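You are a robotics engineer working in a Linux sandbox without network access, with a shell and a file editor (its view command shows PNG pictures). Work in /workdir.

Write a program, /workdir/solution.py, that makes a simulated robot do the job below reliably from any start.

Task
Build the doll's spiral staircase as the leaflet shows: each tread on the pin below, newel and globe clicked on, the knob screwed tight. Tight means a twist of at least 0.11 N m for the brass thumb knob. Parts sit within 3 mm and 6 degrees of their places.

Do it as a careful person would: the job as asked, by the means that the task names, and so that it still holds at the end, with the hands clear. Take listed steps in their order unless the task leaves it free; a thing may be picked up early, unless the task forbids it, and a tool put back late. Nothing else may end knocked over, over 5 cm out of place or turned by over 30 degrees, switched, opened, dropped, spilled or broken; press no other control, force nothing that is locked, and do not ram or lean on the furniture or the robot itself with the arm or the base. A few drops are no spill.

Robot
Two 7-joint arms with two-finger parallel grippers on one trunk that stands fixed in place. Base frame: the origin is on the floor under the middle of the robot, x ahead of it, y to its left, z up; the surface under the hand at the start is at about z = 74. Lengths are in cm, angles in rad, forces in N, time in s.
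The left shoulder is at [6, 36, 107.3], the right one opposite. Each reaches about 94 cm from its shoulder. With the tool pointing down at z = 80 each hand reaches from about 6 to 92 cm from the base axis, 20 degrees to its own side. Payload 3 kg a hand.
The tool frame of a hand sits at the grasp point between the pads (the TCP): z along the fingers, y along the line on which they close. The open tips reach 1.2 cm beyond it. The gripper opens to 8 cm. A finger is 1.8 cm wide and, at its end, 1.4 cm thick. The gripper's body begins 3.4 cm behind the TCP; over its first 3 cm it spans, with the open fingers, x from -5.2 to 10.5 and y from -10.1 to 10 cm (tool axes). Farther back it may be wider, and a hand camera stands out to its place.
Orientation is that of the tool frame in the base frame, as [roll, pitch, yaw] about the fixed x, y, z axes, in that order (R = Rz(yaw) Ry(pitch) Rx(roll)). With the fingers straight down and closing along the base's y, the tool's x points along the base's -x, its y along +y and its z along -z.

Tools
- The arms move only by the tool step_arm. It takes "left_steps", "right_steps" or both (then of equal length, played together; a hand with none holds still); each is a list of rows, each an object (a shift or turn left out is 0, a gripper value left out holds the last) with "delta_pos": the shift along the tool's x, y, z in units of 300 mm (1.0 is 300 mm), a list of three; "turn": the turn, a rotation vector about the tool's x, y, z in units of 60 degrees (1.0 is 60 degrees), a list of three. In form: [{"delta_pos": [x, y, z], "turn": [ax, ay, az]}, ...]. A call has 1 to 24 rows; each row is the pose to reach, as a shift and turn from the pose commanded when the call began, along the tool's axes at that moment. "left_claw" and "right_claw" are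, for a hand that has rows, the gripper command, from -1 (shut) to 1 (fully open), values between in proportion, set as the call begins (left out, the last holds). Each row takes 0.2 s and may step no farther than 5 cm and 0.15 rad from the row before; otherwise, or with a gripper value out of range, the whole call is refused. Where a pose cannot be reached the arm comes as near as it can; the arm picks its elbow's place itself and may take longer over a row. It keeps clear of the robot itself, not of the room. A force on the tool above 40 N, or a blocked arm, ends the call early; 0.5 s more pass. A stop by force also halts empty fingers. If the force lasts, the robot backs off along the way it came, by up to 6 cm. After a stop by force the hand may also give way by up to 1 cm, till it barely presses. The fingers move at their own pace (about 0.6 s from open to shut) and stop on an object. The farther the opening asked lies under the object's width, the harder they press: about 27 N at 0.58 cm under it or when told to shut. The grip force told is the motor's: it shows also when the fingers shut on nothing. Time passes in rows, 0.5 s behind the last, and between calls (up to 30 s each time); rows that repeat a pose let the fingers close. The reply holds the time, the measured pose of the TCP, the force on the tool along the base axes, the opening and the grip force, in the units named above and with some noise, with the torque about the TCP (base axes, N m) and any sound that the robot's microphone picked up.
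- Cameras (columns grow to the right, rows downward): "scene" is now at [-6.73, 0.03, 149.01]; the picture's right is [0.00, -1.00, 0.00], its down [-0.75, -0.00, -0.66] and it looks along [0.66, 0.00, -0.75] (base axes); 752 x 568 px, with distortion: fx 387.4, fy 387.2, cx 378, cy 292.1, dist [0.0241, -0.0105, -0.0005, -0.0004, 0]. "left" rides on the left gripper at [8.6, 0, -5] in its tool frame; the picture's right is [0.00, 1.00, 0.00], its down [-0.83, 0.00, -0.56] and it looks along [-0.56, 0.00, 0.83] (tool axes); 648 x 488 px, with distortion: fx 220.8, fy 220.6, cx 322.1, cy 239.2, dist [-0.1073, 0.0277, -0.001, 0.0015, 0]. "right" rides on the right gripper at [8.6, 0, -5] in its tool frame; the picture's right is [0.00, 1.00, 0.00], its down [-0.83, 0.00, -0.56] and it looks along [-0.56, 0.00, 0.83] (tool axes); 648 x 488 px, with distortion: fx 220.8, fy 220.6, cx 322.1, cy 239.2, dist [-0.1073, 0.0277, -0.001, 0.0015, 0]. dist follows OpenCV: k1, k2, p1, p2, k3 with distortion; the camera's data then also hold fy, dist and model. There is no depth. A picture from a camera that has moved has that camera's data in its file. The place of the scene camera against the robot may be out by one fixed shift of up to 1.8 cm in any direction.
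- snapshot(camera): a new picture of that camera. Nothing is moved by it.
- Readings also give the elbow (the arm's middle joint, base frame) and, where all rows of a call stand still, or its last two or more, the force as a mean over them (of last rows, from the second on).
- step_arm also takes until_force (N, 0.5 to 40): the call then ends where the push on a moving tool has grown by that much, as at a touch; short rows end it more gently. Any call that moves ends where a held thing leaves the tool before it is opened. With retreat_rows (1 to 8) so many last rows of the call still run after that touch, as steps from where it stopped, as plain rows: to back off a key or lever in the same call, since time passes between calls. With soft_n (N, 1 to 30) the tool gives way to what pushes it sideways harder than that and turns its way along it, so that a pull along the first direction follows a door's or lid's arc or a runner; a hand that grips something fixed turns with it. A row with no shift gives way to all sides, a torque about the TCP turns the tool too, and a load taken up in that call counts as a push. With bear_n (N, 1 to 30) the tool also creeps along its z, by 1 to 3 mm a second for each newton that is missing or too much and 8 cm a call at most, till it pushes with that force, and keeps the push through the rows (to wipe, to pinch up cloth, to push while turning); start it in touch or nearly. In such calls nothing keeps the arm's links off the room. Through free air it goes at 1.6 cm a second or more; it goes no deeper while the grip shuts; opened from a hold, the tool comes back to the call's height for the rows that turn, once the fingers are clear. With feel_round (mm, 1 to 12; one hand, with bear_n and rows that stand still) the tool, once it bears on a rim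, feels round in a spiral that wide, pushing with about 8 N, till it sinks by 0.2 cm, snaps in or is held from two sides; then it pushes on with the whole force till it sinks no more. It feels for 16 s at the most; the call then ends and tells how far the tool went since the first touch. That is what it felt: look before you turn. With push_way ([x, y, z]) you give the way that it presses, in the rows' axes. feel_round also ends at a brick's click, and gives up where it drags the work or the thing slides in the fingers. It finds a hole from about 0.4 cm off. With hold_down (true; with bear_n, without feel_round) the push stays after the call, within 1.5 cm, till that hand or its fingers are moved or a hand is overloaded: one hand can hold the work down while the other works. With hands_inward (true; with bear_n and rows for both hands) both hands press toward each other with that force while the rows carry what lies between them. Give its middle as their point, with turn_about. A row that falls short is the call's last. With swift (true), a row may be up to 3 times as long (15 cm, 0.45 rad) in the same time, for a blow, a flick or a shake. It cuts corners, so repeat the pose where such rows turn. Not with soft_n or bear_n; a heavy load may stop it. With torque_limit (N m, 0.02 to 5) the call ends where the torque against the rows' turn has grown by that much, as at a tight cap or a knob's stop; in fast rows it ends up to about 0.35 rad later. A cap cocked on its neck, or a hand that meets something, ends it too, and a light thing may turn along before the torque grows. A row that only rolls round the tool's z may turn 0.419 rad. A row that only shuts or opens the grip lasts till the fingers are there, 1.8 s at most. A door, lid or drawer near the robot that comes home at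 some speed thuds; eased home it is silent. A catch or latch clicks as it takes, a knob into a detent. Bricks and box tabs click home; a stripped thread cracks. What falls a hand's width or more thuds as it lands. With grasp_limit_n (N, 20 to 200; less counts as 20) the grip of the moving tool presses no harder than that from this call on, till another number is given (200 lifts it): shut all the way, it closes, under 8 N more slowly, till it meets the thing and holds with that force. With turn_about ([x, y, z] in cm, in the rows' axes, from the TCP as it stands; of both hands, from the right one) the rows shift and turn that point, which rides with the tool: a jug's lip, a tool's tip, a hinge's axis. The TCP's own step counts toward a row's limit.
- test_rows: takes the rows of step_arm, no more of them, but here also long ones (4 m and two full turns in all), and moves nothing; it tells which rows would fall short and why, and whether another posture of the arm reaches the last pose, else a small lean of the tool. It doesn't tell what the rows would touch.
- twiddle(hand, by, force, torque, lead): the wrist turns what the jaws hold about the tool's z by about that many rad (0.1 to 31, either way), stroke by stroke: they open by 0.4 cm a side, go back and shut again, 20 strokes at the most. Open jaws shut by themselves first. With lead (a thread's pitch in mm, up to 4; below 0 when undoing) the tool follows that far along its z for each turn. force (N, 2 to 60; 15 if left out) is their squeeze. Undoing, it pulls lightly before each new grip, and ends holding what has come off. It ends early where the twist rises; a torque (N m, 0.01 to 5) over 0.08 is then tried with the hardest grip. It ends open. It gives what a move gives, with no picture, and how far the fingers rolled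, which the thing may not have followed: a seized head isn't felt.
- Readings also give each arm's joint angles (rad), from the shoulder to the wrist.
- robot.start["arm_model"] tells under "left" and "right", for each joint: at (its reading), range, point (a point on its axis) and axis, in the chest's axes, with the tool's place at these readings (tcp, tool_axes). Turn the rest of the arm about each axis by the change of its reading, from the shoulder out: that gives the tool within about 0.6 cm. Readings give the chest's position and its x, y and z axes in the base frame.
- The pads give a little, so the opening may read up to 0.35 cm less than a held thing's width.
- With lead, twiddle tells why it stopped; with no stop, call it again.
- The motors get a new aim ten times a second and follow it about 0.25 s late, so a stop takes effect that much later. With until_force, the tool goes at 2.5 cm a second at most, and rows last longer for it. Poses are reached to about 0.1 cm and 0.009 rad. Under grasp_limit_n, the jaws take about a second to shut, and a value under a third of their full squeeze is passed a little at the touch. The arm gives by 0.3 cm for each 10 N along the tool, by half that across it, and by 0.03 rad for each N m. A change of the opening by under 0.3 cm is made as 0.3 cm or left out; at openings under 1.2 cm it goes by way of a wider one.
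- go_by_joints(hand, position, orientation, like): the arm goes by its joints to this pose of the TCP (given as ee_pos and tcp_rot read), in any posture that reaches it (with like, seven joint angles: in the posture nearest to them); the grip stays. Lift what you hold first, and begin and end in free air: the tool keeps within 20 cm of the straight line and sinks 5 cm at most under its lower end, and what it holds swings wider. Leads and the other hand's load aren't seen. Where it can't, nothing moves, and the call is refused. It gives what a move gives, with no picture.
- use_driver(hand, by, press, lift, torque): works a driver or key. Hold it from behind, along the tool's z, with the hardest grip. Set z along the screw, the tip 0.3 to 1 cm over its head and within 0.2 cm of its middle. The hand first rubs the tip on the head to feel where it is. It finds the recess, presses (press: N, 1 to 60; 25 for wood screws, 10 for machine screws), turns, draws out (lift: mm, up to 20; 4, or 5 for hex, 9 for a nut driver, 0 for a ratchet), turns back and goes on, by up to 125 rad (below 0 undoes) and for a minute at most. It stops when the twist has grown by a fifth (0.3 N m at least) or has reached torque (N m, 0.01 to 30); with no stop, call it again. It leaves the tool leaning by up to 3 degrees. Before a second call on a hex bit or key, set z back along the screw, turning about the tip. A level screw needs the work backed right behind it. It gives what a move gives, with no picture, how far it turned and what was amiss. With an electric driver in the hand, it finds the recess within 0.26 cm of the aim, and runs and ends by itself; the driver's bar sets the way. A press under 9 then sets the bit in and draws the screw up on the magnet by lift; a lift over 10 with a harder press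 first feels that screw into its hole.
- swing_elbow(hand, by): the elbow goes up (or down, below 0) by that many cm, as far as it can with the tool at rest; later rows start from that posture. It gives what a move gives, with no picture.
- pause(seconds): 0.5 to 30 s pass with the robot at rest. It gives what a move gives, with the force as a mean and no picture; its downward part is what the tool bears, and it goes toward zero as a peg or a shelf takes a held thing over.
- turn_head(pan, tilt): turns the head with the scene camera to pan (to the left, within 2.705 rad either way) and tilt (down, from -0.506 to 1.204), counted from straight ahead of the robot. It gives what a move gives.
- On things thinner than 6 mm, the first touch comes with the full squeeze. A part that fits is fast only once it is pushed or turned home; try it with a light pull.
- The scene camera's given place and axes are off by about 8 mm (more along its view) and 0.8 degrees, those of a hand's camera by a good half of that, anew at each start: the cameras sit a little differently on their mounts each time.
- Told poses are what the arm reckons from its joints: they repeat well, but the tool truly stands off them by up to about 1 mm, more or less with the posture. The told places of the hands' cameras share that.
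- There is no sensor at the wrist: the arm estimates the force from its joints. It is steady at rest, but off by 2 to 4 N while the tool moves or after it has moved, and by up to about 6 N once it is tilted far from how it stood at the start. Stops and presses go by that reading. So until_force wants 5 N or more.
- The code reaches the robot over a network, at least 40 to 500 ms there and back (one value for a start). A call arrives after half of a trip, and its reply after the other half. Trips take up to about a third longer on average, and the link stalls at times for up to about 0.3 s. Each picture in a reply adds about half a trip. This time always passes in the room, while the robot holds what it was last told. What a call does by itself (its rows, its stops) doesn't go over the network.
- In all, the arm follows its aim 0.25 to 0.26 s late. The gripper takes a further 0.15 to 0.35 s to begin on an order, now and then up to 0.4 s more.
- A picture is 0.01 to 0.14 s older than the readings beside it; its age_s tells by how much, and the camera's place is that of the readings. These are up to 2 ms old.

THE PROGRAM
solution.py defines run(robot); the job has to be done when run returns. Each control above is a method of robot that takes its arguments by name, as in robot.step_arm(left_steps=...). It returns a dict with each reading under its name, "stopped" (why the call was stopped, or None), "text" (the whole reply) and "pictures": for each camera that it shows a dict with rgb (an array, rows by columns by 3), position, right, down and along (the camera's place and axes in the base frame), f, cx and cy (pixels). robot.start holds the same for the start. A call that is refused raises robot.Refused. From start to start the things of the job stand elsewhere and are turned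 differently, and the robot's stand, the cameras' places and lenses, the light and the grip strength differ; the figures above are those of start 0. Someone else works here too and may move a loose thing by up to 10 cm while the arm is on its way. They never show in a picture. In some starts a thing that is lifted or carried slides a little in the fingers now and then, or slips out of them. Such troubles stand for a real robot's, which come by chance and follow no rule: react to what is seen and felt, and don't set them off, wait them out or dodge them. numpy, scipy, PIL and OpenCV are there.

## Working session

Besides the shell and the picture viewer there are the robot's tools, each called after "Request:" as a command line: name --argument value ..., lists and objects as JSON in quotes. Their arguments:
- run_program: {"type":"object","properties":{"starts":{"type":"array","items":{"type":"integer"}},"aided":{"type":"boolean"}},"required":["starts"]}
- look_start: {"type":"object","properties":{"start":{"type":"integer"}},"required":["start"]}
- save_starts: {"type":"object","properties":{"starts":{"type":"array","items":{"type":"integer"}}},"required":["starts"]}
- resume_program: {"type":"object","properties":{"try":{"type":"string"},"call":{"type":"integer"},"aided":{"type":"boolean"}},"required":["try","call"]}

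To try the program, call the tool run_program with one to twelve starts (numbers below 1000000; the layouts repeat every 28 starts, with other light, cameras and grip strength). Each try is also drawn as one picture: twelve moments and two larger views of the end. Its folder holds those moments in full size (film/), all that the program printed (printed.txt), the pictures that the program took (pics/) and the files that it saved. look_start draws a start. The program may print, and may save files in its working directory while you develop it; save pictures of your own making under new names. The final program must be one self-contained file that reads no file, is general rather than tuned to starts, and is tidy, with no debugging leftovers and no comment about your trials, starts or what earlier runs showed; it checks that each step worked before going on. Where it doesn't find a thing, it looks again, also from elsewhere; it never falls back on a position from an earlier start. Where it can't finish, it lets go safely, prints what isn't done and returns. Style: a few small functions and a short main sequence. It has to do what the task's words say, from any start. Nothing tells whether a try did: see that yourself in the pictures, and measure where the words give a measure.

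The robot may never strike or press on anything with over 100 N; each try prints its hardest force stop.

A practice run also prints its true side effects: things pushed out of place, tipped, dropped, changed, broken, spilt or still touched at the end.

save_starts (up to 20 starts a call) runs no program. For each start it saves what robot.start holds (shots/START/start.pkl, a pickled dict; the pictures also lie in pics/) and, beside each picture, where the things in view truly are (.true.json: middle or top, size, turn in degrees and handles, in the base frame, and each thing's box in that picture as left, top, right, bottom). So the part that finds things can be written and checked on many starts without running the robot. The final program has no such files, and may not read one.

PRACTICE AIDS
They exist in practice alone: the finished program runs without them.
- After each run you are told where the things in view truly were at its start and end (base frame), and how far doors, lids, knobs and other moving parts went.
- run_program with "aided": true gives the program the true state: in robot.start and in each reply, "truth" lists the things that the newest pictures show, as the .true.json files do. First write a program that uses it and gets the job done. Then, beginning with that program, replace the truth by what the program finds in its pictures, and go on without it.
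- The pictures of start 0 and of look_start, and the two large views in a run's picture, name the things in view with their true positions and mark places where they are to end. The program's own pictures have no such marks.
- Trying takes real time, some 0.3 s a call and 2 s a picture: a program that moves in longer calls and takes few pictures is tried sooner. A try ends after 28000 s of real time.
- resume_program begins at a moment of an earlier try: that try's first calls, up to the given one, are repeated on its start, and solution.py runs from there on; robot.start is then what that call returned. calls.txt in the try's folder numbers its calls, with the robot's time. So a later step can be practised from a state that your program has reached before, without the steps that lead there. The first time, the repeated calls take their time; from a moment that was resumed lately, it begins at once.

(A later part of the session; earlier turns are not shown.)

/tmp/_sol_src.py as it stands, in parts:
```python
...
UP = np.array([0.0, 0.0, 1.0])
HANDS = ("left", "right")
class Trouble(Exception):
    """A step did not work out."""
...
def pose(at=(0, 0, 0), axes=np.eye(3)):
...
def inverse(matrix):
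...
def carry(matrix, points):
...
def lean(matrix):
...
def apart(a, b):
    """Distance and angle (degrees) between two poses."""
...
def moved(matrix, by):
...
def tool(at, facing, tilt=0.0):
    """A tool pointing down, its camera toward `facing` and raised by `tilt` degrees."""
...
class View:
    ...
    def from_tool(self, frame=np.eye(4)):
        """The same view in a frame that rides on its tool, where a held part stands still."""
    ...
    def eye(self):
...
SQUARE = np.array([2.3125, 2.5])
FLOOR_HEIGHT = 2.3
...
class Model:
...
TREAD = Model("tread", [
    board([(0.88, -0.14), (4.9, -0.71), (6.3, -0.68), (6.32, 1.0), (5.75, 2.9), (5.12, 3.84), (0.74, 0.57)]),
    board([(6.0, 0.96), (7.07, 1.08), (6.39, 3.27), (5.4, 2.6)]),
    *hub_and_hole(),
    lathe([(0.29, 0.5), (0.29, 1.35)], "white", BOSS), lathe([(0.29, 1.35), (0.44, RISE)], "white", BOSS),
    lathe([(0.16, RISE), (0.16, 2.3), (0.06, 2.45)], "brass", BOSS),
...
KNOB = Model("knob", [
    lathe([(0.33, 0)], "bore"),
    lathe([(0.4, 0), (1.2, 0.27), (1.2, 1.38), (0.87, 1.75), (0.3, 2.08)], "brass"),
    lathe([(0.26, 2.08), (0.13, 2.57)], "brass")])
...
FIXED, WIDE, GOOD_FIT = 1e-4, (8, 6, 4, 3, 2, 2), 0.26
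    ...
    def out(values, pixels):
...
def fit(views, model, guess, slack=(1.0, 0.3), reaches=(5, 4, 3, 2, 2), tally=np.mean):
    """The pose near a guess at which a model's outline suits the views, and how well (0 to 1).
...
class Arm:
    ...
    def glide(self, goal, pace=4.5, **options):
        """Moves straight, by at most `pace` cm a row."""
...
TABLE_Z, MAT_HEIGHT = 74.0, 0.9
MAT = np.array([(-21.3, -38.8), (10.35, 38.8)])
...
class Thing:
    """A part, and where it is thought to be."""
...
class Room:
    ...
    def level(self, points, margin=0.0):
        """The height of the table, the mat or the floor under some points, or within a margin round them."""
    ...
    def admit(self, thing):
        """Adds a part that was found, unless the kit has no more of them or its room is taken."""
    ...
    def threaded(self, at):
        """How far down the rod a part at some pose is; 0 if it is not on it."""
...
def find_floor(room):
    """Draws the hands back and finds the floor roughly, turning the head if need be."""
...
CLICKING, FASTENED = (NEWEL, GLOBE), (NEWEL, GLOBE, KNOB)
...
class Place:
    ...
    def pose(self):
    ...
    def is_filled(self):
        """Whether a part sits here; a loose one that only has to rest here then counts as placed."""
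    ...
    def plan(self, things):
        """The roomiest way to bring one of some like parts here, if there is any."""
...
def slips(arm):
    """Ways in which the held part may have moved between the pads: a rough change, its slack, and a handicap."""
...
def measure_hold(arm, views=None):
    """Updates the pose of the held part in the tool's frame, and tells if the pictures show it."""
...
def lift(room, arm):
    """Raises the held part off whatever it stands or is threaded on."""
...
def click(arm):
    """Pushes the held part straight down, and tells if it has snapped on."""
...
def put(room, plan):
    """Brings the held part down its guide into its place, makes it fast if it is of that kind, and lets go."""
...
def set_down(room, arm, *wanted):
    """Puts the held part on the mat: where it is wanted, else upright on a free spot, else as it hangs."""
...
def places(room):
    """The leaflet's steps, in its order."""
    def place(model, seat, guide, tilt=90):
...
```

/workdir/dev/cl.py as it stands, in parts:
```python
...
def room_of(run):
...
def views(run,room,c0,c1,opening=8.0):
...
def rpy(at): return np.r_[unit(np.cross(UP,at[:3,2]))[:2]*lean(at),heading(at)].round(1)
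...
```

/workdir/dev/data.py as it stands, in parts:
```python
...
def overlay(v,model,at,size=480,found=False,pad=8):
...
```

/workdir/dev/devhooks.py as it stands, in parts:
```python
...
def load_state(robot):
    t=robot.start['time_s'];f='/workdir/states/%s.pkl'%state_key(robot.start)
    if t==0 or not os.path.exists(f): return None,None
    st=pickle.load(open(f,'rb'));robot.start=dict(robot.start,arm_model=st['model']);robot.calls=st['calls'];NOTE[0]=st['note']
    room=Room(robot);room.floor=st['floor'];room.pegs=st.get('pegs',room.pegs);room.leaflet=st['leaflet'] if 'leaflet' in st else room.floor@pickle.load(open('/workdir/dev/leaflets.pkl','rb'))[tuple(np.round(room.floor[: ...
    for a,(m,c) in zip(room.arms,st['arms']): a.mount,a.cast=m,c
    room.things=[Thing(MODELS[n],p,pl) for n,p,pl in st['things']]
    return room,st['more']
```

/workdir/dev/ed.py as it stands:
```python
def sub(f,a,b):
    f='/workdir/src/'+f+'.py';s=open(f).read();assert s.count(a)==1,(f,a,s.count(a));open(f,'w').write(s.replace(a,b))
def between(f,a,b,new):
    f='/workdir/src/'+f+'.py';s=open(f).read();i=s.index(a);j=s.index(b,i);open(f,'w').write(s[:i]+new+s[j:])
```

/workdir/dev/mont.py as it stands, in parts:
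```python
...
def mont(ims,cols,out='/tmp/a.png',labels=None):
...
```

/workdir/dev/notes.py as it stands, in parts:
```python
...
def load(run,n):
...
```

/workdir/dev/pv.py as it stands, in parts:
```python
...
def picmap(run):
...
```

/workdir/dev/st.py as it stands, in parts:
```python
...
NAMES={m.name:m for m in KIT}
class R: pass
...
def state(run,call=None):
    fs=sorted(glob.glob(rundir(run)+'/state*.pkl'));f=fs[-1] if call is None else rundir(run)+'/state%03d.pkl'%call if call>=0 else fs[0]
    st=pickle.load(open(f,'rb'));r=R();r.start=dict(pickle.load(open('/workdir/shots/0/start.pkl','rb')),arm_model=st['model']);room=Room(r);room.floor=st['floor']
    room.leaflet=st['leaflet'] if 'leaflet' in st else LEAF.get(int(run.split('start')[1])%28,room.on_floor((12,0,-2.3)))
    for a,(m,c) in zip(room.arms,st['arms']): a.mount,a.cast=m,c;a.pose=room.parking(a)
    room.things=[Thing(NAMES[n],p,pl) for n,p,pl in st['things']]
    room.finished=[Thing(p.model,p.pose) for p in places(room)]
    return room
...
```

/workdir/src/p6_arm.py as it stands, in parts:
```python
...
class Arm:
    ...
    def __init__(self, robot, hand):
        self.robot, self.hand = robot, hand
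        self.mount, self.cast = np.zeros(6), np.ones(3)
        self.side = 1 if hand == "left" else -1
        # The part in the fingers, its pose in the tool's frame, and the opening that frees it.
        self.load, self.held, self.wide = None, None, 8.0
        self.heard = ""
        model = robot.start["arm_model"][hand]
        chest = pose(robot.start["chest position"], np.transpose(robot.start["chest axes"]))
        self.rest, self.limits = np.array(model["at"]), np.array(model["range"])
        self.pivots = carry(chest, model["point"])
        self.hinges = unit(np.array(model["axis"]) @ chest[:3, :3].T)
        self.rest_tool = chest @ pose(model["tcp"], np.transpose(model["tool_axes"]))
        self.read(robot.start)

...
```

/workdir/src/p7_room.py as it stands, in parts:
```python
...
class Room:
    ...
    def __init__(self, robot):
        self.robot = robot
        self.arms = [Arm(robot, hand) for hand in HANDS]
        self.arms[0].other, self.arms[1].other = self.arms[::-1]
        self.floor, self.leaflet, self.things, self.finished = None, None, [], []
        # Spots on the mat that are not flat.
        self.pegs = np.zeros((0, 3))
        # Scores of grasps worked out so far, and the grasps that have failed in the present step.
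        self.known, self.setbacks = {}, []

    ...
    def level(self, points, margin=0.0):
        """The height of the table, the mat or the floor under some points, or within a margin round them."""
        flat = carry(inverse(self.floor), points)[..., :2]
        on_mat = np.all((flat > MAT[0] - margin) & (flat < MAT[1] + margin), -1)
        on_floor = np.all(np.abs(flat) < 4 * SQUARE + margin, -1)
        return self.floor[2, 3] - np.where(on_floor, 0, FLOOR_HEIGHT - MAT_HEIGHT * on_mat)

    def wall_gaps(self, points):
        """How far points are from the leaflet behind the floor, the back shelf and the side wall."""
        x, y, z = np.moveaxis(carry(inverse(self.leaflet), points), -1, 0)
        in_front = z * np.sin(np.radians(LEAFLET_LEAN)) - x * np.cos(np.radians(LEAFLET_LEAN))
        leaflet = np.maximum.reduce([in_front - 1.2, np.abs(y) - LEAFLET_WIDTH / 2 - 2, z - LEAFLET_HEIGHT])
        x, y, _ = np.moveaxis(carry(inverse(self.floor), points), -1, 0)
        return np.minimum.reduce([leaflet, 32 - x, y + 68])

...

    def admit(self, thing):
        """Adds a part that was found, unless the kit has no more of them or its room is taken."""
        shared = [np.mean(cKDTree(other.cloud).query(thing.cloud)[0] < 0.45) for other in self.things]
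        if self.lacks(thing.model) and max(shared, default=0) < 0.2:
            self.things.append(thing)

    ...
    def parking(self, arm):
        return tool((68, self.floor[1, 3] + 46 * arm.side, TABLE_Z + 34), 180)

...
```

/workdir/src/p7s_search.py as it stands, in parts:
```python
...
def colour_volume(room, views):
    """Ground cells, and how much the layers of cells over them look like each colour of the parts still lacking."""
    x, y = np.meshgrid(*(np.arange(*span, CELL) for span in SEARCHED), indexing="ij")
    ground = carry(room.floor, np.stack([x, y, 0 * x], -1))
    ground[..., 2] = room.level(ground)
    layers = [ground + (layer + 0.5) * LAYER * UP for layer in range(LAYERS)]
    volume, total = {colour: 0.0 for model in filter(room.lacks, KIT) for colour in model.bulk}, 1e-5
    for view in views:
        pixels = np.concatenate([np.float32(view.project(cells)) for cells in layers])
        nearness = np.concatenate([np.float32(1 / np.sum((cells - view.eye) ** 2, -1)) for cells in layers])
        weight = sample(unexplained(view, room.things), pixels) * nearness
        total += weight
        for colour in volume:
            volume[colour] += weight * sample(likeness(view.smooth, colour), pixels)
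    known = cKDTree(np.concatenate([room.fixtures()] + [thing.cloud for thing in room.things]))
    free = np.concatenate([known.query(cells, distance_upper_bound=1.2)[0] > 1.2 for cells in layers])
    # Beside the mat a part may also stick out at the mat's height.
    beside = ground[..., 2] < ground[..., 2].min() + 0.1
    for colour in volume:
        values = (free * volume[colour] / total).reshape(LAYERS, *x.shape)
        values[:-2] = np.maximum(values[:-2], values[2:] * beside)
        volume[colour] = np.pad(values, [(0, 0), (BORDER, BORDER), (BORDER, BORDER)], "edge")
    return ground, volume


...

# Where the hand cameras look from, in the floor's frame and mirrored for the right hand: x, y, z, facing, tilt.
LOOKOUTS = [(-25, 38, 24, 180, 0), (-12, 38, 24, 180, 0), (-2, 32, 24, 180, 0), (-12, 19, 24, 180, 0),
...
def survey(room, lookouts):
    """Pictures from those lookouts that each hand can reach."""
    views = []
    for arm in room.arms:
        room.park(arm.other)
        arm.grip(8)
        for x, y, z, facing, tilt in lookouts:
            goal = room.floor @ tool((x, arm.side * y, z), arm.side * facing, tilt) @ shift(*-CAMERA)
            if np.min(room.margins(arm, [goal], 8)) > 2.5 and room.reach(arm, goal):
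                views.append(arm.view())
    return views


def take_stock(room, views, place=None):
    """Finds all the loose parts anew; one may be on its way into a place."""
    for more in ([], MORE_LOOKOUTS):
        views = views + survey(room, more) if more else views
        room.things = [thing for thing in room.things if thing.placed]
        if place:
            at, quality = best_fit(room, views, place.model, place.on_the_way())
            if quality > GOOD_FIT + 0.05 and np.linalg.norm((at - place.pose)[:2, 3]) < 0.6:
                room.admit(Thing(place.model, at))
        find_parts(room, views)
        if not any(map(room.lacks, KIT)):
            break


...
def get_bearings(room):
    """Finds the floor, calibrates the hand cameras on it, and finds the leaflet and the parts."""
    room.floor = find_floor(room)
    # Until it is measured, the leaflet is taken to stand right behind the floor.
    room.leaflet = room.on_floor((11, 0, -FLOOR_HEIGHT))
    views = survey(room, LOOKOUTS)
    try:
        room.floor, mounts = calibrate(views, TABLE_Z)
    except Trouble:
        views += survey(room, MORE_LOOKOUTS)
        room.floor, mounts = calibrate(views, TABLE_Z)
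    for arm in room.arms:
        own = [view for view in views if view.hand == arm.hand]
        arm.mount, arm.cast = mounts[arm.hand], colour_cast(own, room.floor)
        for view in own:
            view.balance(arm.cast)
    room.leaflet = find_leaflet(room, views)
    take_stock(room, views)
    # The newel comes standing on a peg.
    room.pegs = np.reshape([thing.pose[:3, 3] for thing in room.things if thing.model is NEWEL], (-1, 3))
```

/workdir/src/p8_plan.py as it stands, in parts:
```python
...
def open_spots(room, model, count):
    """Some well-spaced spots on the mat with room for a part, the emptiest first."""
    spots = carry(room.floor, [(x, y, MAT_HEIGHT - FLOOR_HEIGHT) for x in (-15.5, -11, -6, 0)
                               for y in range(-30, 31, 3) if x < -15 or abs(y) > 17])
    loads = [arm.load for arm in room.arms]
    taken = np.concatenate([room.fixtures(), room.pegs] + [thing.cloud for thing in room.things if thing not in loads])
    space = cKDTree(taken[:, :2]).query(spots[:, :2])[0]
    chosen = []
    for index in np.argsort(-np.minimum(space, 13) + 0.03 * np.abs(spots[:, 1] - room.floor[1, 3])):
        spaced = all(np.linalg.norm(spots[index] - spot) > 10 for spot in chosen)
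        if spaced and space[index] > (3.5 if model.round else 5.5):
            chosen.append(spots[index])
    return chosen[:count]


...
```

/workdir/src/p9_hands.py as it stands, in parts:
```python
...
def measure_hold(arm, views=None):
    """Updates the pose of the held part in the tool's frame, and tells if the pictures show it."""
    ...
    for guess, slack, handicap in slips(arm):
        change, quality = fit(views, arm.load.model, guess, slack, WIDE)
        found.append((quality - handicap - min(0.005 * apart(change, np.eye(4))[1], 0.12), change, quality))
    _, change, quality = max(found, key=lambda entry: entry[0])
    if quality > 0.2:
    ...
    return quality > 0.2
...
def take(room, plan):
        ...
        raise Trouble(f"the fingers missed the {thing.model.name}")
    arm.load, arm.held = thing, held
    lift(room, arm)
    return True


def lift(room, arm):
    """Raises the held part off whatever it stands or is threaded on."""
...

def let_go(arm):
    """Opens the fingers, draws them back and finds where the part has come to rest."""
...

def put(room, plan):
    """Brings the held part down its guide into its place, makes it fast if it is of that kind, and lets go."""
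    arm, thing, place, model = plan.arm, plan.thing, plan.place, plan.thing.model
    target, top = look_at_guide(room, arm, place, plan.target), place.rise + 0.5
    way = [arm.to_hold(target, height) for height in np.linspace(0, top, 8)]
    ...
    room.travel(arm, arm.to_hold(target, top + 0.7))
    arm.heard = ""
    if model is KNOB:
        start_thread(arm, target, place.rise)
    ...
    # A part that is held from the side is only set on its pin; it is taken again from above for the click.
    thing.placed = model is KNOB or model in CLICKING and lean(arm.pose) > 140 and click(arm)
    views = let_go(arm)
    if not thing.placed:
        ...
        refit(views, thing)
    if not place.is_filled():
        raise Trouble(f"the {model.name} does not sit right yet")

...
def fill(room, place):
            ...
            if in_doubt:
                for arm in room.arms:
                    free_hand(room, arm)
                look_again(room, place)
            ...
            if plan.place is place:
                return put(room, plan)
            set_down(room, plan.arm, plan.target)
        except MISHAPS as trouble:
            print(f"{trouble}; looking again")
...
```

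View /tmp/a.png

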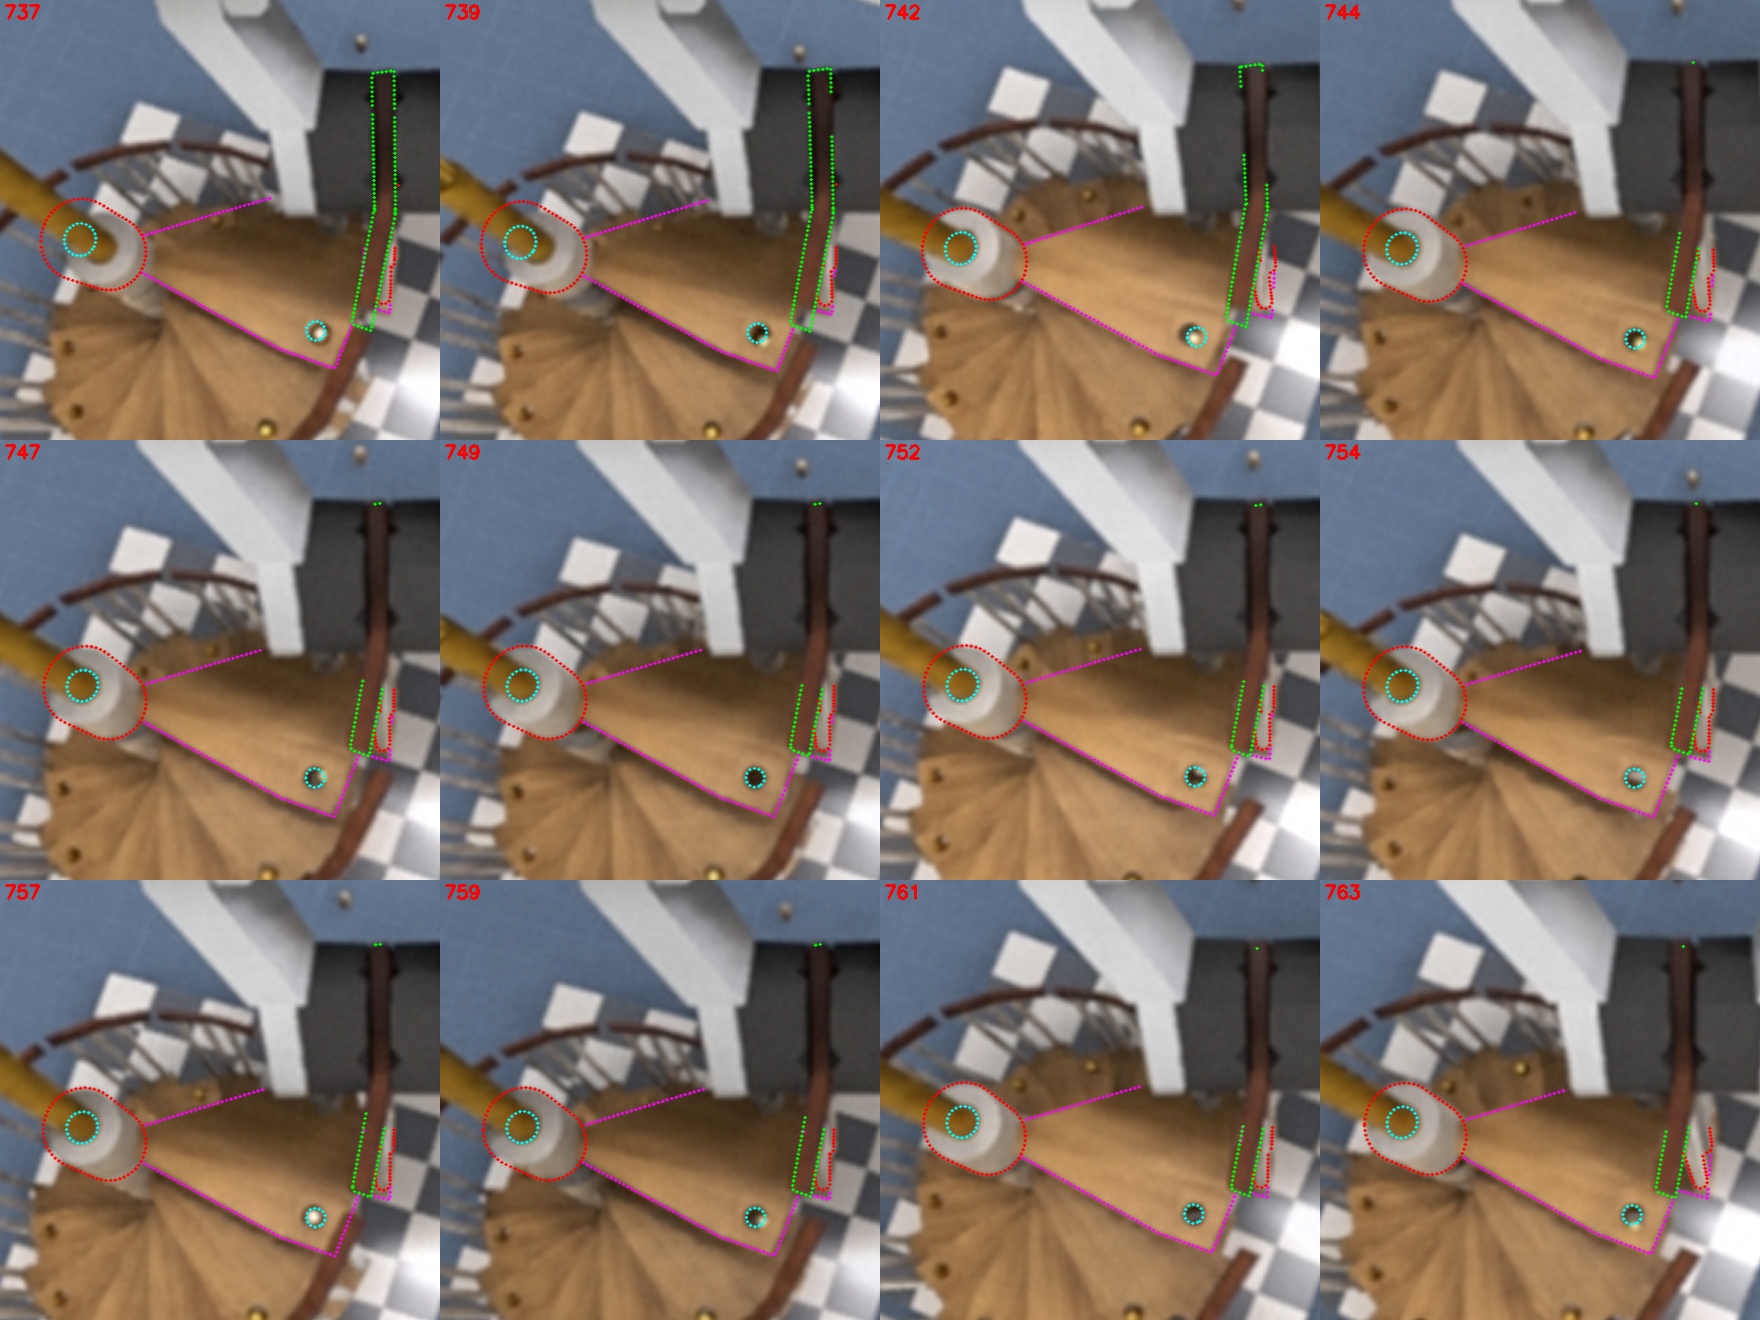

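```bash
cd /workdir; cat > /tmp/t142b.py <<'E'
import sys;sys.path.insert(0,'/workdir/dev')
from cl import *
run='038_start142';room=room_of(run);arm=room.arms[0];V=views(run,room,728,763,0.35);P=list(places(room));pl=P[3+9]
g=[g for g in pl.grasps if g.tilt==30];g=min(g,key=lambda g:apart(V[3].tool@inverse(g.pose),pl.pose)[1]);arm.load=Thing(TREAD,np.eye(4));arm.held=inverse(g.pose)
measure_hold(arm,V[:2]);measure_hold(arm,V[2:3]);v=V[3];vs=[v.from_tool(arm.held)]
for guess,slack,h in slips(arm):
    c,q=fit(vs,TREAD,guess,slack,WIDE);w=v.tool@arm.held@c
    print(round(apart(guess,np.eye(4))[1]),(w-pl.pose)[:3,3],rpy(w),'q %.3f'%q,'ang %.1f'%apart(c,np.eye(4))[1])
for r in ((2,),(3,2,2)):
    c,q=fit(vs,TREAD,np.eye(4),(.1,.02),r);w=v.tool@arm.held@c;print(r,(w-pl.pose)[:3,3],rpy(w),q)
mont([overlay(v,TREAD,v.tool@arm.held,700,pad=14),overlay(v,TREAD,w,700,pad=14)],2)
E
export OMP_NUM_THREADS=1; python /tmp/t142b.py
cat > /tmp/holds.py <<'E'
import sys,glob,re
import numpy as np
# all seat checks (pin stage) in 037
for f in sorted(glob.glob('/workdir/runs/037*/printed.txt')):
    for l in open(f):
        m=re.match(r'\[(\d+)\] c(\d+) hold (tread|landing) d \[(.*?)\] \[(.*?)\] q (\S+) w \[(.*?)\]',l)
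        if m:
            d=np.array(m[4].split(),float);r=np.array(m[5].split(),float);w=np.array(m[7].split(','),float)
            if np.hypot(w[0]-.8,w[1])<1 and w[2]<20 and (np.linalg.norm(r)>2 or abs(d[2])>.25): print(f[18:26],l.strip())
E
python /tmp/holds.py
```

```text
0 [-0.21 -0.05  0.14] [-0.3 -0.2 89.8] q 0.274 ang 0.0
6 [-0.23 -0.1   1.19] [-2.   5.2 89.3] q 0.313 ang 5.7
6 [-0.17  0.92 -0.7 ] [ 8.4 -2.2 87.2] q 0.163 ang 9.3
6 [ 0.07 -0.18  0.46] [-2.  -0.4 90.7] q 0.215 ang 2.0
6 [-0.25 -0.22 -0.09] [-1.8  0.9 89.9] q 0.290 ang 1.8
0 [-0.23 -0.17  0.27] [-1.6  0.5 89.7] q 0.281 ang 1.4
6 [-0.87 -0.21  0.12] [-1.6  5.3 89.2] q 0.225 ang 5.7
6 [-0.28 -0.25 -0.09] [-2.4  2.6 89.5] q 0.287 ang 3.5
14 [-2.02 -0.41 -0.08] [-3.3 15.3 87.8] q 0.204 ang 16.0
14 [1.4  0.43 0.46] [  3.7 -13.1  90.6] q 0.155 ang 13.6
24 [-2.3  -1.15  0.66] [-10.9  20.7  95.5] q 0.196 ang 23.8
24 [2.19 0.54 1.3 ] [  4.2 -20.   89.6] q 0.139 ang 20.4
36 [-4.24 -1.    0.97] [-8.5 34.7 93.1] q 0.138 ang 35.8
36 [3.57 0.97 1.35] [  8.5 -31.9  94. ] q 0.144 ang 33.0
50 [-5.19 -1.76  2.24] [-17.6  45.8  98.6] q 0.024 ang 49.2
50 [4.76 1.44 2.52] [ 12.8 -43.7  95.3] q 0.143 ang 45.5
(2,) [-0.21 -0.08  0.05] [-0.5  0.  90. ] 0.28091566317694927
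(3, 2, 2) [-0.22 -0.1   0.05] [-0.7 -0.  89.9] 0.28243498272876216
start134 [75] c425 hold tread d [ 0.24  0.25 -0.05] [-0.6 -0.  -2.4] q 0.44 w [0.73, 0.14, 10.05, -0.9, 2.2, 1.0] g 0.35
start134 [77] c430 hold tread d [ 0.31  0.25 -0.05] [-0.2  0.  -2.2] q 0.45 w [0.73, 0.13, 10.09, -0.7, 1.5, 1.2] g 0.35
start134 [85] c450 hold tread d [ 0.26  0.22 -0.09] [-0.5 -0.4 -2.1] q 0.45 w [0.77, 0.15, 10.23, -0.7, 1.8, 4.4] g 0.35
start134 [86] c452 hold tread d [-0.28 -0.21  0.03] [ 0.4 -0.2  2. ] q 0.44 w [0.83, 0.18, 11.07, 0.3, 0.1, 3.5] g 0.35
```

View /tmp/a.png

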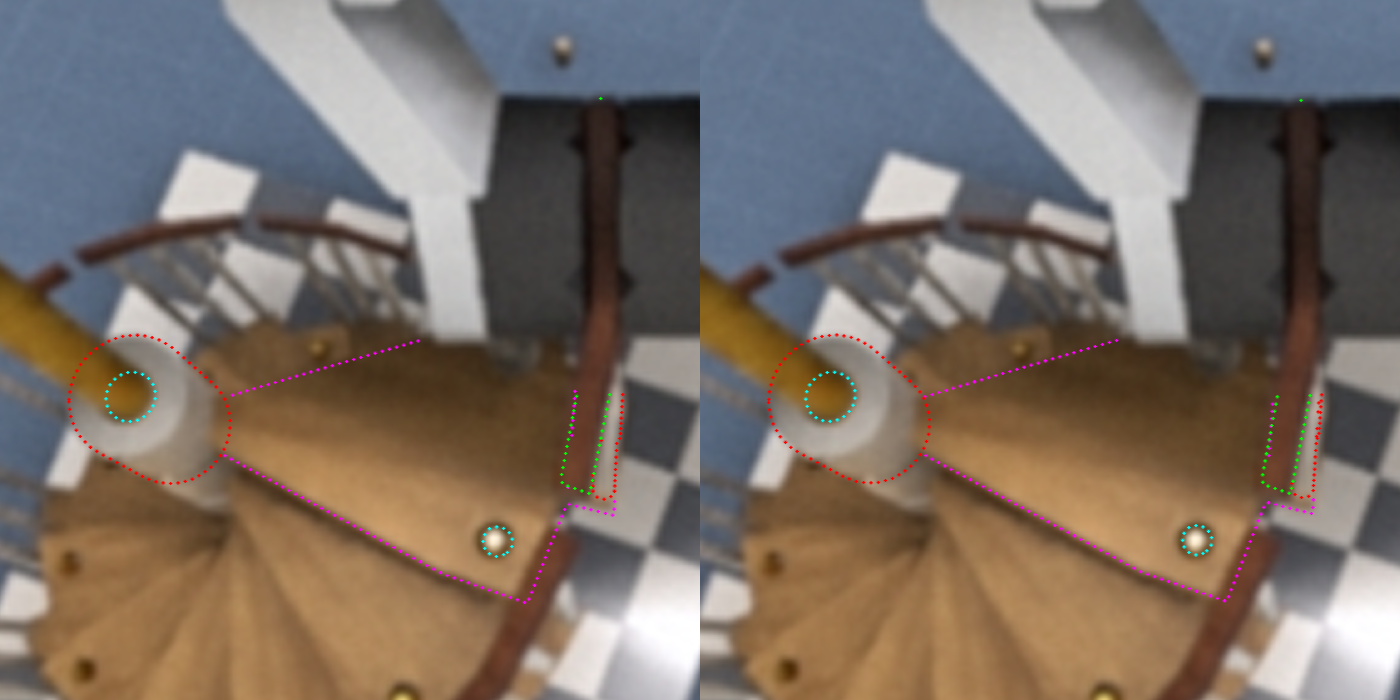

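```bash
cd /workdir; cat > /tmp/e3.py <<'E'
import sys;sys.path.insert(0,'/workdir/dev')
from ed import *
# hold
sub('p9_hands','''        found.append((quality - handicap - min(0.005 * apart(change, np.eye(4))[1], 0.12), change, quality))
''','''        distance, angle = apart(change, np.eye(4))
        doubt = min(0.005 * angle + 0.05 * distance * (not arm.load.model.round), 0.12)
        found.append((quality - handicap - doubt, change, quality))
''')
# lift
sub('p6_arm','''        self.load, self.held, self.wide = None, None, 8.0
''','''        self.load, self.held, self.wide = None, None, 8.0
        # While the part is on a rod or pin: the height of the tool at which it is clear of that.
        self.clear_at = 0.0
''')
sub('p9_hands','''    arm.load, arm.held = thing, held
    lift(room, arm)
''','''    arm.load, arm.held, arm.clear_at = thing, held, arm.pose[2, 3] + room.threaded(start) + 1.5
    lift(arm)
''')
between('p9_hands','def lift(','def let_go','''def lift(arm):
    """Raises the held part off whatever it stands or is threaded on."""
    if arm.glide(moved(arm.pose, max(3.0, arm.clear_at - arm.pose[2, 3]) * UP), 0.8, until_force=15)["stopped"]:
        raise Trouble(f"the {arm.load.model.name} does not come up freely")
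    arm.clear_at = 0.0


''')
sub('p9_hands','''            lift(room, arm)
''','''            lift(arm)
''')
sub('p9_hands','''    arm.heard = ""
''','''    arm.heard, arm.clear_at = "", arm.pose[2, 3] + 1
''')
# side-set parts
sub('p9_hands','''    thing.placed = model is KNOB or model in CLICKING and lean(arm.pose) > 140 and click(arm)
''','''    only_set = model in CLICKING and lean(arm.pose) < 140
    thing.placed = model is KNOB or model in CLICKING and not only_set and click(arm)
''')
sub('p9_hands','''    if not place.is_filled():
        raise Trouble(f"the {model.name} does not sit right yet")''','''    if not (only_set or place.is_filled()):
        raise Trouble(f"the {model.name} does not sit right yet")''')
sub('p9_hands','''                return put(room, plan)
            set_down(room, plan.arm, plan.target)
''','''                put(room, plan)
            else:
                set_down(room, plan.arm, plan.target)
''')
sub('p7_room','''    def admit(self, thing):
        """Adds a part that was found, unless the kit has no more of them or its room is taken."""''','''    def admit(self, thing, overlap=0.2):
        """Adds a part that was found, unless the kit has no more of them or too much of its room is taken."""''')
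sub('p7_room','max(shared, default=0) < 0.2','max(shared, default=0) < overlap')
sub('p7s_search','room.admit(Thing(place.model, at))','room.admit(Thing(place.model, at), overlap=0.6)')
# mat
sub('p7_room','''        self.floor, self.leaflet, self.things, self.finished = None, None, [], []
''','''        # The floor can slide; the mat's frame stays where the floor stood at first.
        self.floor, self.mat, self.leaflet, self.things, self.finished = None, None, None, [], []
''')
sub('p7_room','''        flat = carry(inverse(self.floor), points)[..., :2]
        on_mat = np.all((flat > MAT[0] - margin) & (flat < MAT[1] + margin), -1)
        on_floor = np.all(np.abs(flat) < 4 * SQUARE + margin, -1)
''','''        flat = carry(inverse(self.mat), points)[..., :2]
        on_mat = np.all((flat > MAT[0] - margin) & (flat < MAT[1] + margin), -1)
        on_floor = np.all(np.abs(carry(inverse(self.floor), points)[..., :2]) < 4 * SQUARE + margin, -1)
''')
sub('p7_room','x, y, _ = np.moveaxis(carry(inverse(self.floor), points), -1, 0)','x, y, _ = np.moveaxis(carry(inverse(self.mat), points), -1, 0)')
sub('p7_room','tool((68, self.floor[1, 3] + 46','tool((68, self.mat[1, 3] + 46')
sub('p7s_search','ground = carry(room.floor, np.stack','ground = carry(room.mat, np.stack')
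sub('p7s_search','goal = room.floor @ tool((x, arm.side','goal = room.mat @ tool((x, arm.side')
sub('p7s_search',"in the floor's frame and mirrored","in the mat's frame and mirrored")
sub('p7s_search','    room.floor = find_floor(room)','    room.floor = room.mat = find_floor(room)')
sub('p7s_search','''    for arm in room.arms:
        own = [view''','''    room.mat = room.floor
    for arm in room.arms:
        own = [view''')
between('p8_plan','    spots = carry(room.floor, [(x, y','    loads =','''    spots = carry(room.mat, [(x, y, MAT_HEIGHT - FLOOR_HEIGHT) for x in (-15.5, -11, -6, 0)
                             for y in range(-30, 31, 3) if x < -15 or abs(y) > 17])
    spots = spots[room.level(spots) < room.floor[2, 3]]
''')
E
python /tmp/e3.py; sed -i "s/room=Room(r);room.floor=st\['floor'\]/room=Room(r);room.floor=room.mat=st['floor']/" dev/st.py; sed -i "s/room=Room(robot);room.floor=st\['floor'\]/room=Room(robot);room.floor=room.mat=st['floor']/" dev/devhooks.py; grep -n "room.floor\|self.floor" src/* | cut -c1-150
cat > /tmp/h2.py <<'E'
import sys,re;sys.path.insert(0,'/workdir/dev')
from cl import *
part=int(sys.argv[1]);n=0
for f in sorted(glob.glob('/workdir/runs/03[4567]*/printed.txt')):
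    run=f.split('/')[-2]
    for l in open(f):
        m=re.match(r'\[(\d+)\] c(\d+) hold (tread|landing) d \[(.*?)\] \[(.*?)\] q (\S+) w \[(.*?)\]',l)
        if m:
            d=np.array(m[4].split(),float);r=np.array(m[5].split(),float)
            if np.linalg.norm(r)>2.5 or np.linalg.norm(d)>.45:
                n+=1
                if n%2!=part: continue
                try: N=load(run,int(m[1]))
                except Exception as e: continue
                arm=R();arm.load=Thing(NAMES[m[3]],None);arm.held=N['guess'];vs=[v.from_tool(arm.held) for v in N['views']];F=[]
                for guess,slack,h in slips(arm):
                    c,q=fit(vs,arm.load.model,guess,slack,WIDE);D,A=apart(c,np.eye(4));F.append((q-min(.005*A,.12),q-min(.005*A+.05*D,.12),q,D,A,c))
                o=max(F,key=lambda x:x[0]);w=max(F,key=lambda x:x[1]);D,A=apart(o[5],w[5])
                print(run,m[1],len(vs),'same' if o is w else 'DIFF old q%.2f d%.2f a%.1f new q%.2f d%.2f a%.1f apart %.2f %.1f'%(*o[2:5],*w[2:5],D,A),flush=True)
E
export OMP_NUM_THREADS=1; (timeout 200 python /tmp/h2.py 0 > /tmp/h0.out & timeout 200 python /tmp/h2.py 1 > /tmp/h1.out; wait); cat /tmp/h0.out /tmp/h1.out | grep -c same; grep -h DIFF /tmp/h0.out /tmp/h1.out
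```

```text
src/p7_room.py:60:        self.floor, self.mat, self.leaflet, self.things, self.finished = None, None, None, [], []
src/p7_room.py:67:        return self.floor @ shift(*point)
src/p7_room.py:71:        floor = floor_near(views, self.floor if guess is None else guess)
src/p7_room.py:72:        change = np.eye(4) if floor is None else floor @ inverse(self.floor)
src/p7_room.py:73:        self.floor = change @ self.floor
src/p7_room.py:88:        on_floor = np.all(np.abs(carry(inverse(self.floor), points)[..., :2]) < 4 * SQUARE + margin, -1)
src/p7_room.py:89:        return self.floor[2, 3] - np.where(on_floor, 0, FLOOR_HEIGHT - MAT_HEIGHT * on_mat)
src/p7_room.py:113:        return carry(self.floor, np.concatenate([rim, *brass]))
src/p7s_search.py:59:        foot = room.floor @ shift(x, 0, -FLOOR_HEIGHT) @ about("z", yaw)
src/p7s_search.py:135:        rough = [pose(ground[near][local[k].argmax()], room.floor[:3, :3]) @ ways[k] for k in chosen]
src/p7s_search.py:243:    if floor_near(views, room.floor) is None:
src/p7s_search.py:264:    room.floor = room.mat = find_floor(room)
src/p7s_search.py:269:        room.floor, mounts = calibrate(views, TABLE_Z)
src/p7s_search.py:272:        room.floor, mounts = calibrate(views, TABLE_Z)
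src/p7s_search.py:273:    room.mat = room.floor
src/p7s_search.py:276:        arm.mount, arm.cast = mounts[arm.hand], colour_cast(own, room.floor)
src/p8_plan.py:74:        centre = pose(points.mean(0), thing.pose[:3, :3].T @ room.floor[:3, :3])
src/p8_plan.py:136:        return self.room.floor @ self.seat
src/p8_plan.py:178:    spots = spots[room.level(spots) < room.floor[2, 3]]
src/p8_plan.py:183:    for index in np.argsort(-np.minimum(space, 13) + 0.03 * np.abs(spots[:, 1] - room.floor[1, 3])):
src/p8_plan.py:199:    return Place(room, things[0].model, inverse(room.floor) @ at, None, all_grasps(room, things[0])).plan(things)
src/p9_hands.py:129:    target, guide = room.track_floor(views) @ target, room.floor @ place.guide.pose
src/p9_hands.py:370:    for arm in room.arms if room.floor is not None else ():
50
037_start120 54 2 DIFF old q0.55 d0.45 a2.5 new q0.55 d0.45 a2.5 apart 0.01 0.1
```

```bash
cd /workdir; cat > /tmp/seq.py <<'E'
import sys;sys.path.insert(0,'/workdir/dev')
from cl import *
# runs of consecutive pictures from nearly the same place
for run in sorted(glob.glob('/workdir/runs/038_*')):
    run=run.split('/')[-1];M=picmap(run);cs=sorted(M);E=[np.array(json.load(open(M[c][:-4]+'.json'))['position']) for c in cs];out=[];i=0
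    while i<len(cs):
        j=i
        while j+1<len(cs) and np.linalg.norm((E[j+1]-E[i])[:2])<1.8: j+=1
        if j-i>=3: out.append(f'{cs[i]}-{cs[j]}({j-i+1})')
        i=j+1
    print(run,out)
E
python /tmp/seq.py
```

```text
038_start140 ['204-223(7)', '501-510(4)', '531-545(6)', '564-608(18)', '625-634(4)']
038_start142 ['94-104(5)', '123-140(7)', '264-272(4)', '607-620(5)', '699-711(5)', '734-763(13)', '853-867(6)', '884-903(8)']
038_start143 ['269-292(9)', '405-417(5)', '438-447(4)', '468-497(12)', '515-524(4)']
038_start144 ['191-207(6)', '403-412(4)', '486-495(4)', '515-529(6)', '543-552(4)']
038_start146 []
038_start152 ['289-304(6)', '323-347(13)', '419-444(11)', '507-517(4)', '580-623(17)', '643-671(13)', '772-781(4)', '859-881(9)', '897-914(7)']
038_start153 ['64-78(6)', '101-113(5)', '354-364(4)', '409-419(4)', '467-476(4)', '499-508(4)', '530-539(4)', '556-565(4)']
038_start154 ['592-601(4)', '615-629(6)', '654-661(4)']
038_start157 ['115-126(5)', '187-198(4)', '277-287(4)', '370-386(7)', '443-455(5)', '475-484(4)', '504-513(4)']
038_start159 ['129-141(5)', '402-411(4)', '431-445(6)', '462-471(4)', '485-502(7)']
038_start160 ['295-328(13)', '472-481(4)', '505-514(4)', '529-568(16)']
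038_start161 ['263-273(4)', '543-555(5)', '577-591(6)', '606-615(4)', '639-646(4)']
```

```bash
cd /workdir; cat > /tmp/rep.py <<'E'
import sys;sys.path.insert(0,'/workdir/dev')
from cl import *
run,c0,c1=sys.argv[1],int(sys.argv[2]),int(sys.argv[3]);room=room_of(run);V=views(run,room,c0,c1,0.35);P=list(places(room))[3:15]
arm=room.arms[HANDS.index(V[-1].hand)]
def cost(pl,g):
    w=V[-1].tool@inverse(g.pose);d=inverse(pl.pose)@w;return np.hypot(*d[:2,3])+apart(w,pl.pose)[1]/5+max(0,-d[2,3]-1)
pl,g=min(((p,g) for p in P for g in p.grasps),key=lambda x:cost(*x));print(run,'step',P.index(pl),V[-1].hand,g.tilt,'rise',pl.rise)
arm.load=Thing(pl.model,np.eye(4));arm.held=inverse(g.pose);ims=[];L=[]
for vs in [V[:2]]+[[v] for v in V[2:]]:
    before=vs[-1].tool@arm.held;ok=measure_hold(arm,vs);w=vs[-1].tool@arm.held
    print(vs[-1].key,ok,'cmd',(before-pl.pose)[:3,3],rpy(before),'seen',(w-pl.pose)[:3,3],rpy(w))
    ims.append(overlay(vs[-1],pl.model,w,300,pad=14));L.append(str(vs[-1].key))
mont(ims[:12],6,labels=L[:12]);import shutil;shutil.copy('/tmp/a.png',sys.argv[4])
E
export OMP_NUM_THREADS=1; python /tmp/rep.py 038_start152 316 347 /tmp/b1.png;  python /tmp/rep.py 038_start152 412 444 /tmp/b2.png; python /tmp/rep.py 038_start152 572 623 /tmp/b3.png;  python /tmp/rep.py 038_start152 636 671 /tmp/b4.png; python -c "
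import cv2,numpy as np
cv2.imwrite('/tmp/a.png',np.vstack([cv2.imread(f'/tmp/b{i}.png')[:300] for i in (1,2,3,4)]))"
```

```text
038_start152 step 4 right -45 rise 15.85
319 True cmd [ 3.55  1.13 14.42] [ -0.3  -0.2 -60.3] seen [ 3.37  1.37 14.76] [  2.7   0.7 -58.4]
323 True cmd [ 0.04  0.02 14.08] [ -0.3   0.  -60.4] seen [-0.    0.14 14.18] [  0.9   0.1 -60. ]
325 True cmd [ 0.02  0.05 12.15] [  1.1   0.2 -60.1] seen [ 0.01  0.17 12.25] [  1.9   0.4 -60.3]
327 True cmd [-0.06  0.21 13.38] [  1.9   0.4 -60.2] seen [ 0.03  0.15 13.26] [  1.3  -0.4 -60. ]
329 True cmd [ 0.07  0.14 11.95] [  1.1  -0.4 -60.2] seen [ 0.    0.17 12.02] [  1.5   0.  -60. ]
331 True cmd [-0.01  0.2  13.29] [  1.4   0.  -59.9] seen [ 0.04  0.17 13.23] [  1.   -0.4 -60.1]
333 True cmd [ 0.05  0.12 10.98] [  1.   -0.4 -60.5] seen [ 0.03  0.16 11.02] [  1.4  -0.2 -60.4]
335 True cmd [-0.07  0.19 12.15] [  1.1  -0.1 -60. ] seen [ 0.03  0.14 12.03] [  0.4  -0.8 -60.3]
337 True cmd [ 0.14  0.04 10.38] [  0.3  -0.6 -60.1] seen [ 0.02  0.19 10.59] [  1.7   0.4 -59.9]
339 True cmd [-0.15  0.26 11.6 ] [  1.4   0.4 -59.8] seen [ 0.07  0.14 11.34] [  0.1  -1.2 -60.2]
341 True cmd [ 0.2   0.03 10.96] [  0.6  -1.3 -60.8] seen [ 0.    0.18 11.2 ] [  2.2   0.2 -60.4]
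343 True cmd [-0.15  0.26 12.15] [  1.6   0.4 -59.8] seen [ 0.07  0.13 11.9 ] [  0.2  -1.3 -60.3]
345 True cmd [ 0.24  0.08 11.53] [  0.5  -1.2 -60.6] seen [ 0.04  0.17 11.73] [  1.7   0.1 -59.8]
347 True cmd [-0.14  0.2  12.78] [  1.6   0.2 -59.3] seen [ 0.07  0.12 12.57] [  0.5  -1.1 -60. ]
038_start152 step 4 right -30 rise 15.85
415 True cmd [ 4.83  2.56 14.71] [ 12.   -9.2 -59.5] seen [ 3.69  1.52 14.77] [  4.5  -0.4 -58.2]
419 True cmd [ 0.41  0.38 15.73] [  3.6  -2.7 -60. ] seen [ 0.22  0.47 15.94] [  5.   -1.7 -59.3]
421 True cmd [ 0.09  0.48 17.1 ] [  4.5  -1.8 -59.4] seen [ 0.15  0.46 17.04] [  4.2  -2.1 -59.6]
424 True cmd [ 0.01  0.06 14.02] [ -0.2  -0.1 -59.8] seen [ 0.03  0.1  14.01] [ -0.3  -0.  -59.8]
427 True cmd [-0.05 -0.    3.58] [ -0.    0.2 -60. ] seen [0.05 0.14 3.6 ] [  1.3  -0.7 -59.7]
429 True cmd [0.   0.19 4.72] [  1.2  -0.8 -59.7] seen [0.06 0.12 4.61] [  0.1  -1.  -60.1]
431 True cmd [0.09 0.01 2.67] [  0.3  -0.1 -60. ] seen [0.01 0.12 2.82] [  1.5   0.3 -59.4]
433 True cmd [-0.11  0.16  3.92] [  1.    0.3 -59. ] seen [0.08 0.08 3.74] [  0.2  -1.  -59.6]
435 True cmd [0.15 0.01 2.47] [  0.6  -0.  -61.3] seen [-0.01  0.13  2.68] [  1.9   1.1 -60.5]
437 True cmd [-0.1   0.17  3.77] [  1.4   1.2 -60.5] seen [0.05 0.12 3.6 ] [  0.9  -0.  -60.8]
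440 True cmd [ 0.05  0.08 -0.1 ] [  0.    0.  -58.7] seen [-0.01  0.72 -0.23] [  0.3   1.  -58.2]
444 False cmd [-0.55  0.1   2.7 ] [  0.2   0.9 -59.1] seen [-0.55  0.1   2.7 ] [  0.2   0.9 -59.1]
038_start152 step 7 right 65 rise 11.049999999999999
576 True cmd [-0.94  3.4   9.46] [ 0.1 -0.5 29.9] seen [-0.96  3.2   9.43] [-0.2  1.  31.4]
580 True cmd [-0.11 -0.03 10.76] [ 0.3  0.5 29.7] seen [-0.17 -0.21 10.89] [-1.   1.6 30. ]
582 True cmd [-0.18 -0.29 12.04] [-1.   1.6 30. ] seen [-0.15 -0.19 11.96] [-0.5  1.  29.6]
585 True cmd [-0.2  -0.15 10.37] [-0.3  0.4 29.7] seen [-0.33 -0.74 10.92] [-3.9  3.7 31.8]
587 True cmd [-0.28 -0.9  12.11] [-3.9  3.6 31.8] seen [-0.27 -0.89 12.01] [-3.8  3.6 31.8]
590 True cmd [ 0.03 -0.01  9.81] [-0.2 -0.1 29.9] seen [-0.01 -0.11  9.93] [-1.1  0.4 29.8]
592 True cmd [-0.04 -0.2  11.12] [-1.1  0.3 29.8] seen [-0.   -0.09 11.  ] [-0.4 -0.4 29.4]
595 True cmd [-0.2  -0.04  9.79] [-0.2  0.2 29.7] seen [-0.22 -0.11  9.89] [-0.5  0.7 30.2]
597 True cmd [-0.21 -0.23 11.02] [-0.4  0.6 30.2] seen [-0.16 -0.06 10.89] [ 0.4 -0.6 29.5]
600 True cmd [-0.16 -0.12  9.89] [-0.  -0.1 30. ] seen [-0.17 -0.13  9.94] [-0.  -0.1 30. ]
602 True cmd [-0.19 -0.25 11.12] [-0.1 -0.1 30. ] seen [-0.16 -0.11 10.94] [ 0.8 -0.6 29.5]
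605 True cmd [-0.11 -0.23 10.52] [ 0.3  0.  29.9] seen [-0.2  -0.54 10.84] [-1.6  1.9 31. ]
607 True cmd [-0.21 -0.57 12.06] [-1.5  1.8 31.1] seen [-0.17 -0.46 11.96] [-0.9  1.2 30.8]
610 True cmd [ 0.06 -0.07  9.82] [-0.3 -0.2 29.7] seen [-0.01 -0.12  9.93] [-0.7  0.3 29.8]
612 True cmd [ 0.03 -0.19 11.06] [-0.7  0.2 29.8] seen [ 0.09 -0.   10.88] [ 0.6 -0.8 29.2]
615 True cmd [-0.17 -0.01  9.21] [ 0.   0.1 29.8] seen [-0.14  0.01  9.18] [ 0.4  0.  30.1]
619 True cmd [-0.11 -0.06 -0.2 ] [ 0.  -0.1 29.6] seen [-0.1   0.01 -0.27] [ 0.6 -0.5 29.3]
623 False cmd [-1.08  0.29  2.69] [ 0.1 -0.4 29.7] seen [-1.08  0.29  2.69] [ 0.1 -0.4 29.7]
038_start152 step 8 right -15 rise 9.45
639 True cmd [-2.74  2.38  7.98] [ 0.2  0.2 59.7] seen [-2.38  2.18  7.89] [-0.2  2.5 61. ]
643 True cmd [0.   0.07 7.54] [-0.1 -0.1 60.1] seen [ 0.1  -0.08  7.68] [-1.6 -0.7 60.5]
645 True cmd [0.03 0.06 6.65] [-1.  -0.5 60.7] seen [ 0.12 -0.11  6.8 ] [-2.2 -0.3 61.4]
647 True cmd [ 0.14 -0.24  7.88] [-2.2 -0.3 61.4] seen [ 0.06 -0.07  7.75] [-0.9 -0.5 60.7]
649 True cmd [0.05 0.06 6.34] [-0.4 -0.6 60.8] seen [ 0.1  -0.09  6.48] [-1.6 -0.5 61.2]
651 True cmd [ 0.08 -0.15  7.73] [-1.6 -0.4 61.2] seen [ 0.05 -0.12  7.7 ] [-1.4 -0.2 60.9]
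654 True cmd [-0.12  0.15  0.31] [-0.1  0.3 59.6] seen [ 0.04 -0.11  0.58] [-2.1 -0.9 60.5]
656 True cmd [ 0.11 -0.2   1.59] [-2.  -0.9 60.5] seen [ 0.04 -0.02  1.44] [-0.6 -1.1 60.1]
659 True cmd [-0.04  0.21  1.19] [-0.2 -0.4 62.4] seen [ 0.   -0.06  1.48] [-2.5 -0.3 62.8]
661 True cmd [ 0.04 -0.22  2.53] [-2.3 -0.2 62.8] seen [-0.06 -0.01  2.35] [-0.7 -0.5 61.8]
664 True cmd [-0.03  0.13  0.37] [-0.1 -0.4 57.9] seen [ 0.06 -0.04  0.47] [-1.3 -0.4 58.3]
666 True cmd [ 0.03 -0.14  1.53] [-1.2 -0.3 58.3] seen [0.03 0.01 1.38] [ 0.1 -0.6 58.2]
669 True cmd [-0.06  0.24  0.97] [ 0.   0.  63.9] seen [-0.   -0.03  1.3 ] [-2.4  0.1 64.6]
671 True cmd [-0.03 -0.19  2.24] [-2.2  0.2 64.5] seen [0.08 0.05 1.93] [ 0.1 -0.4 64.9]
```

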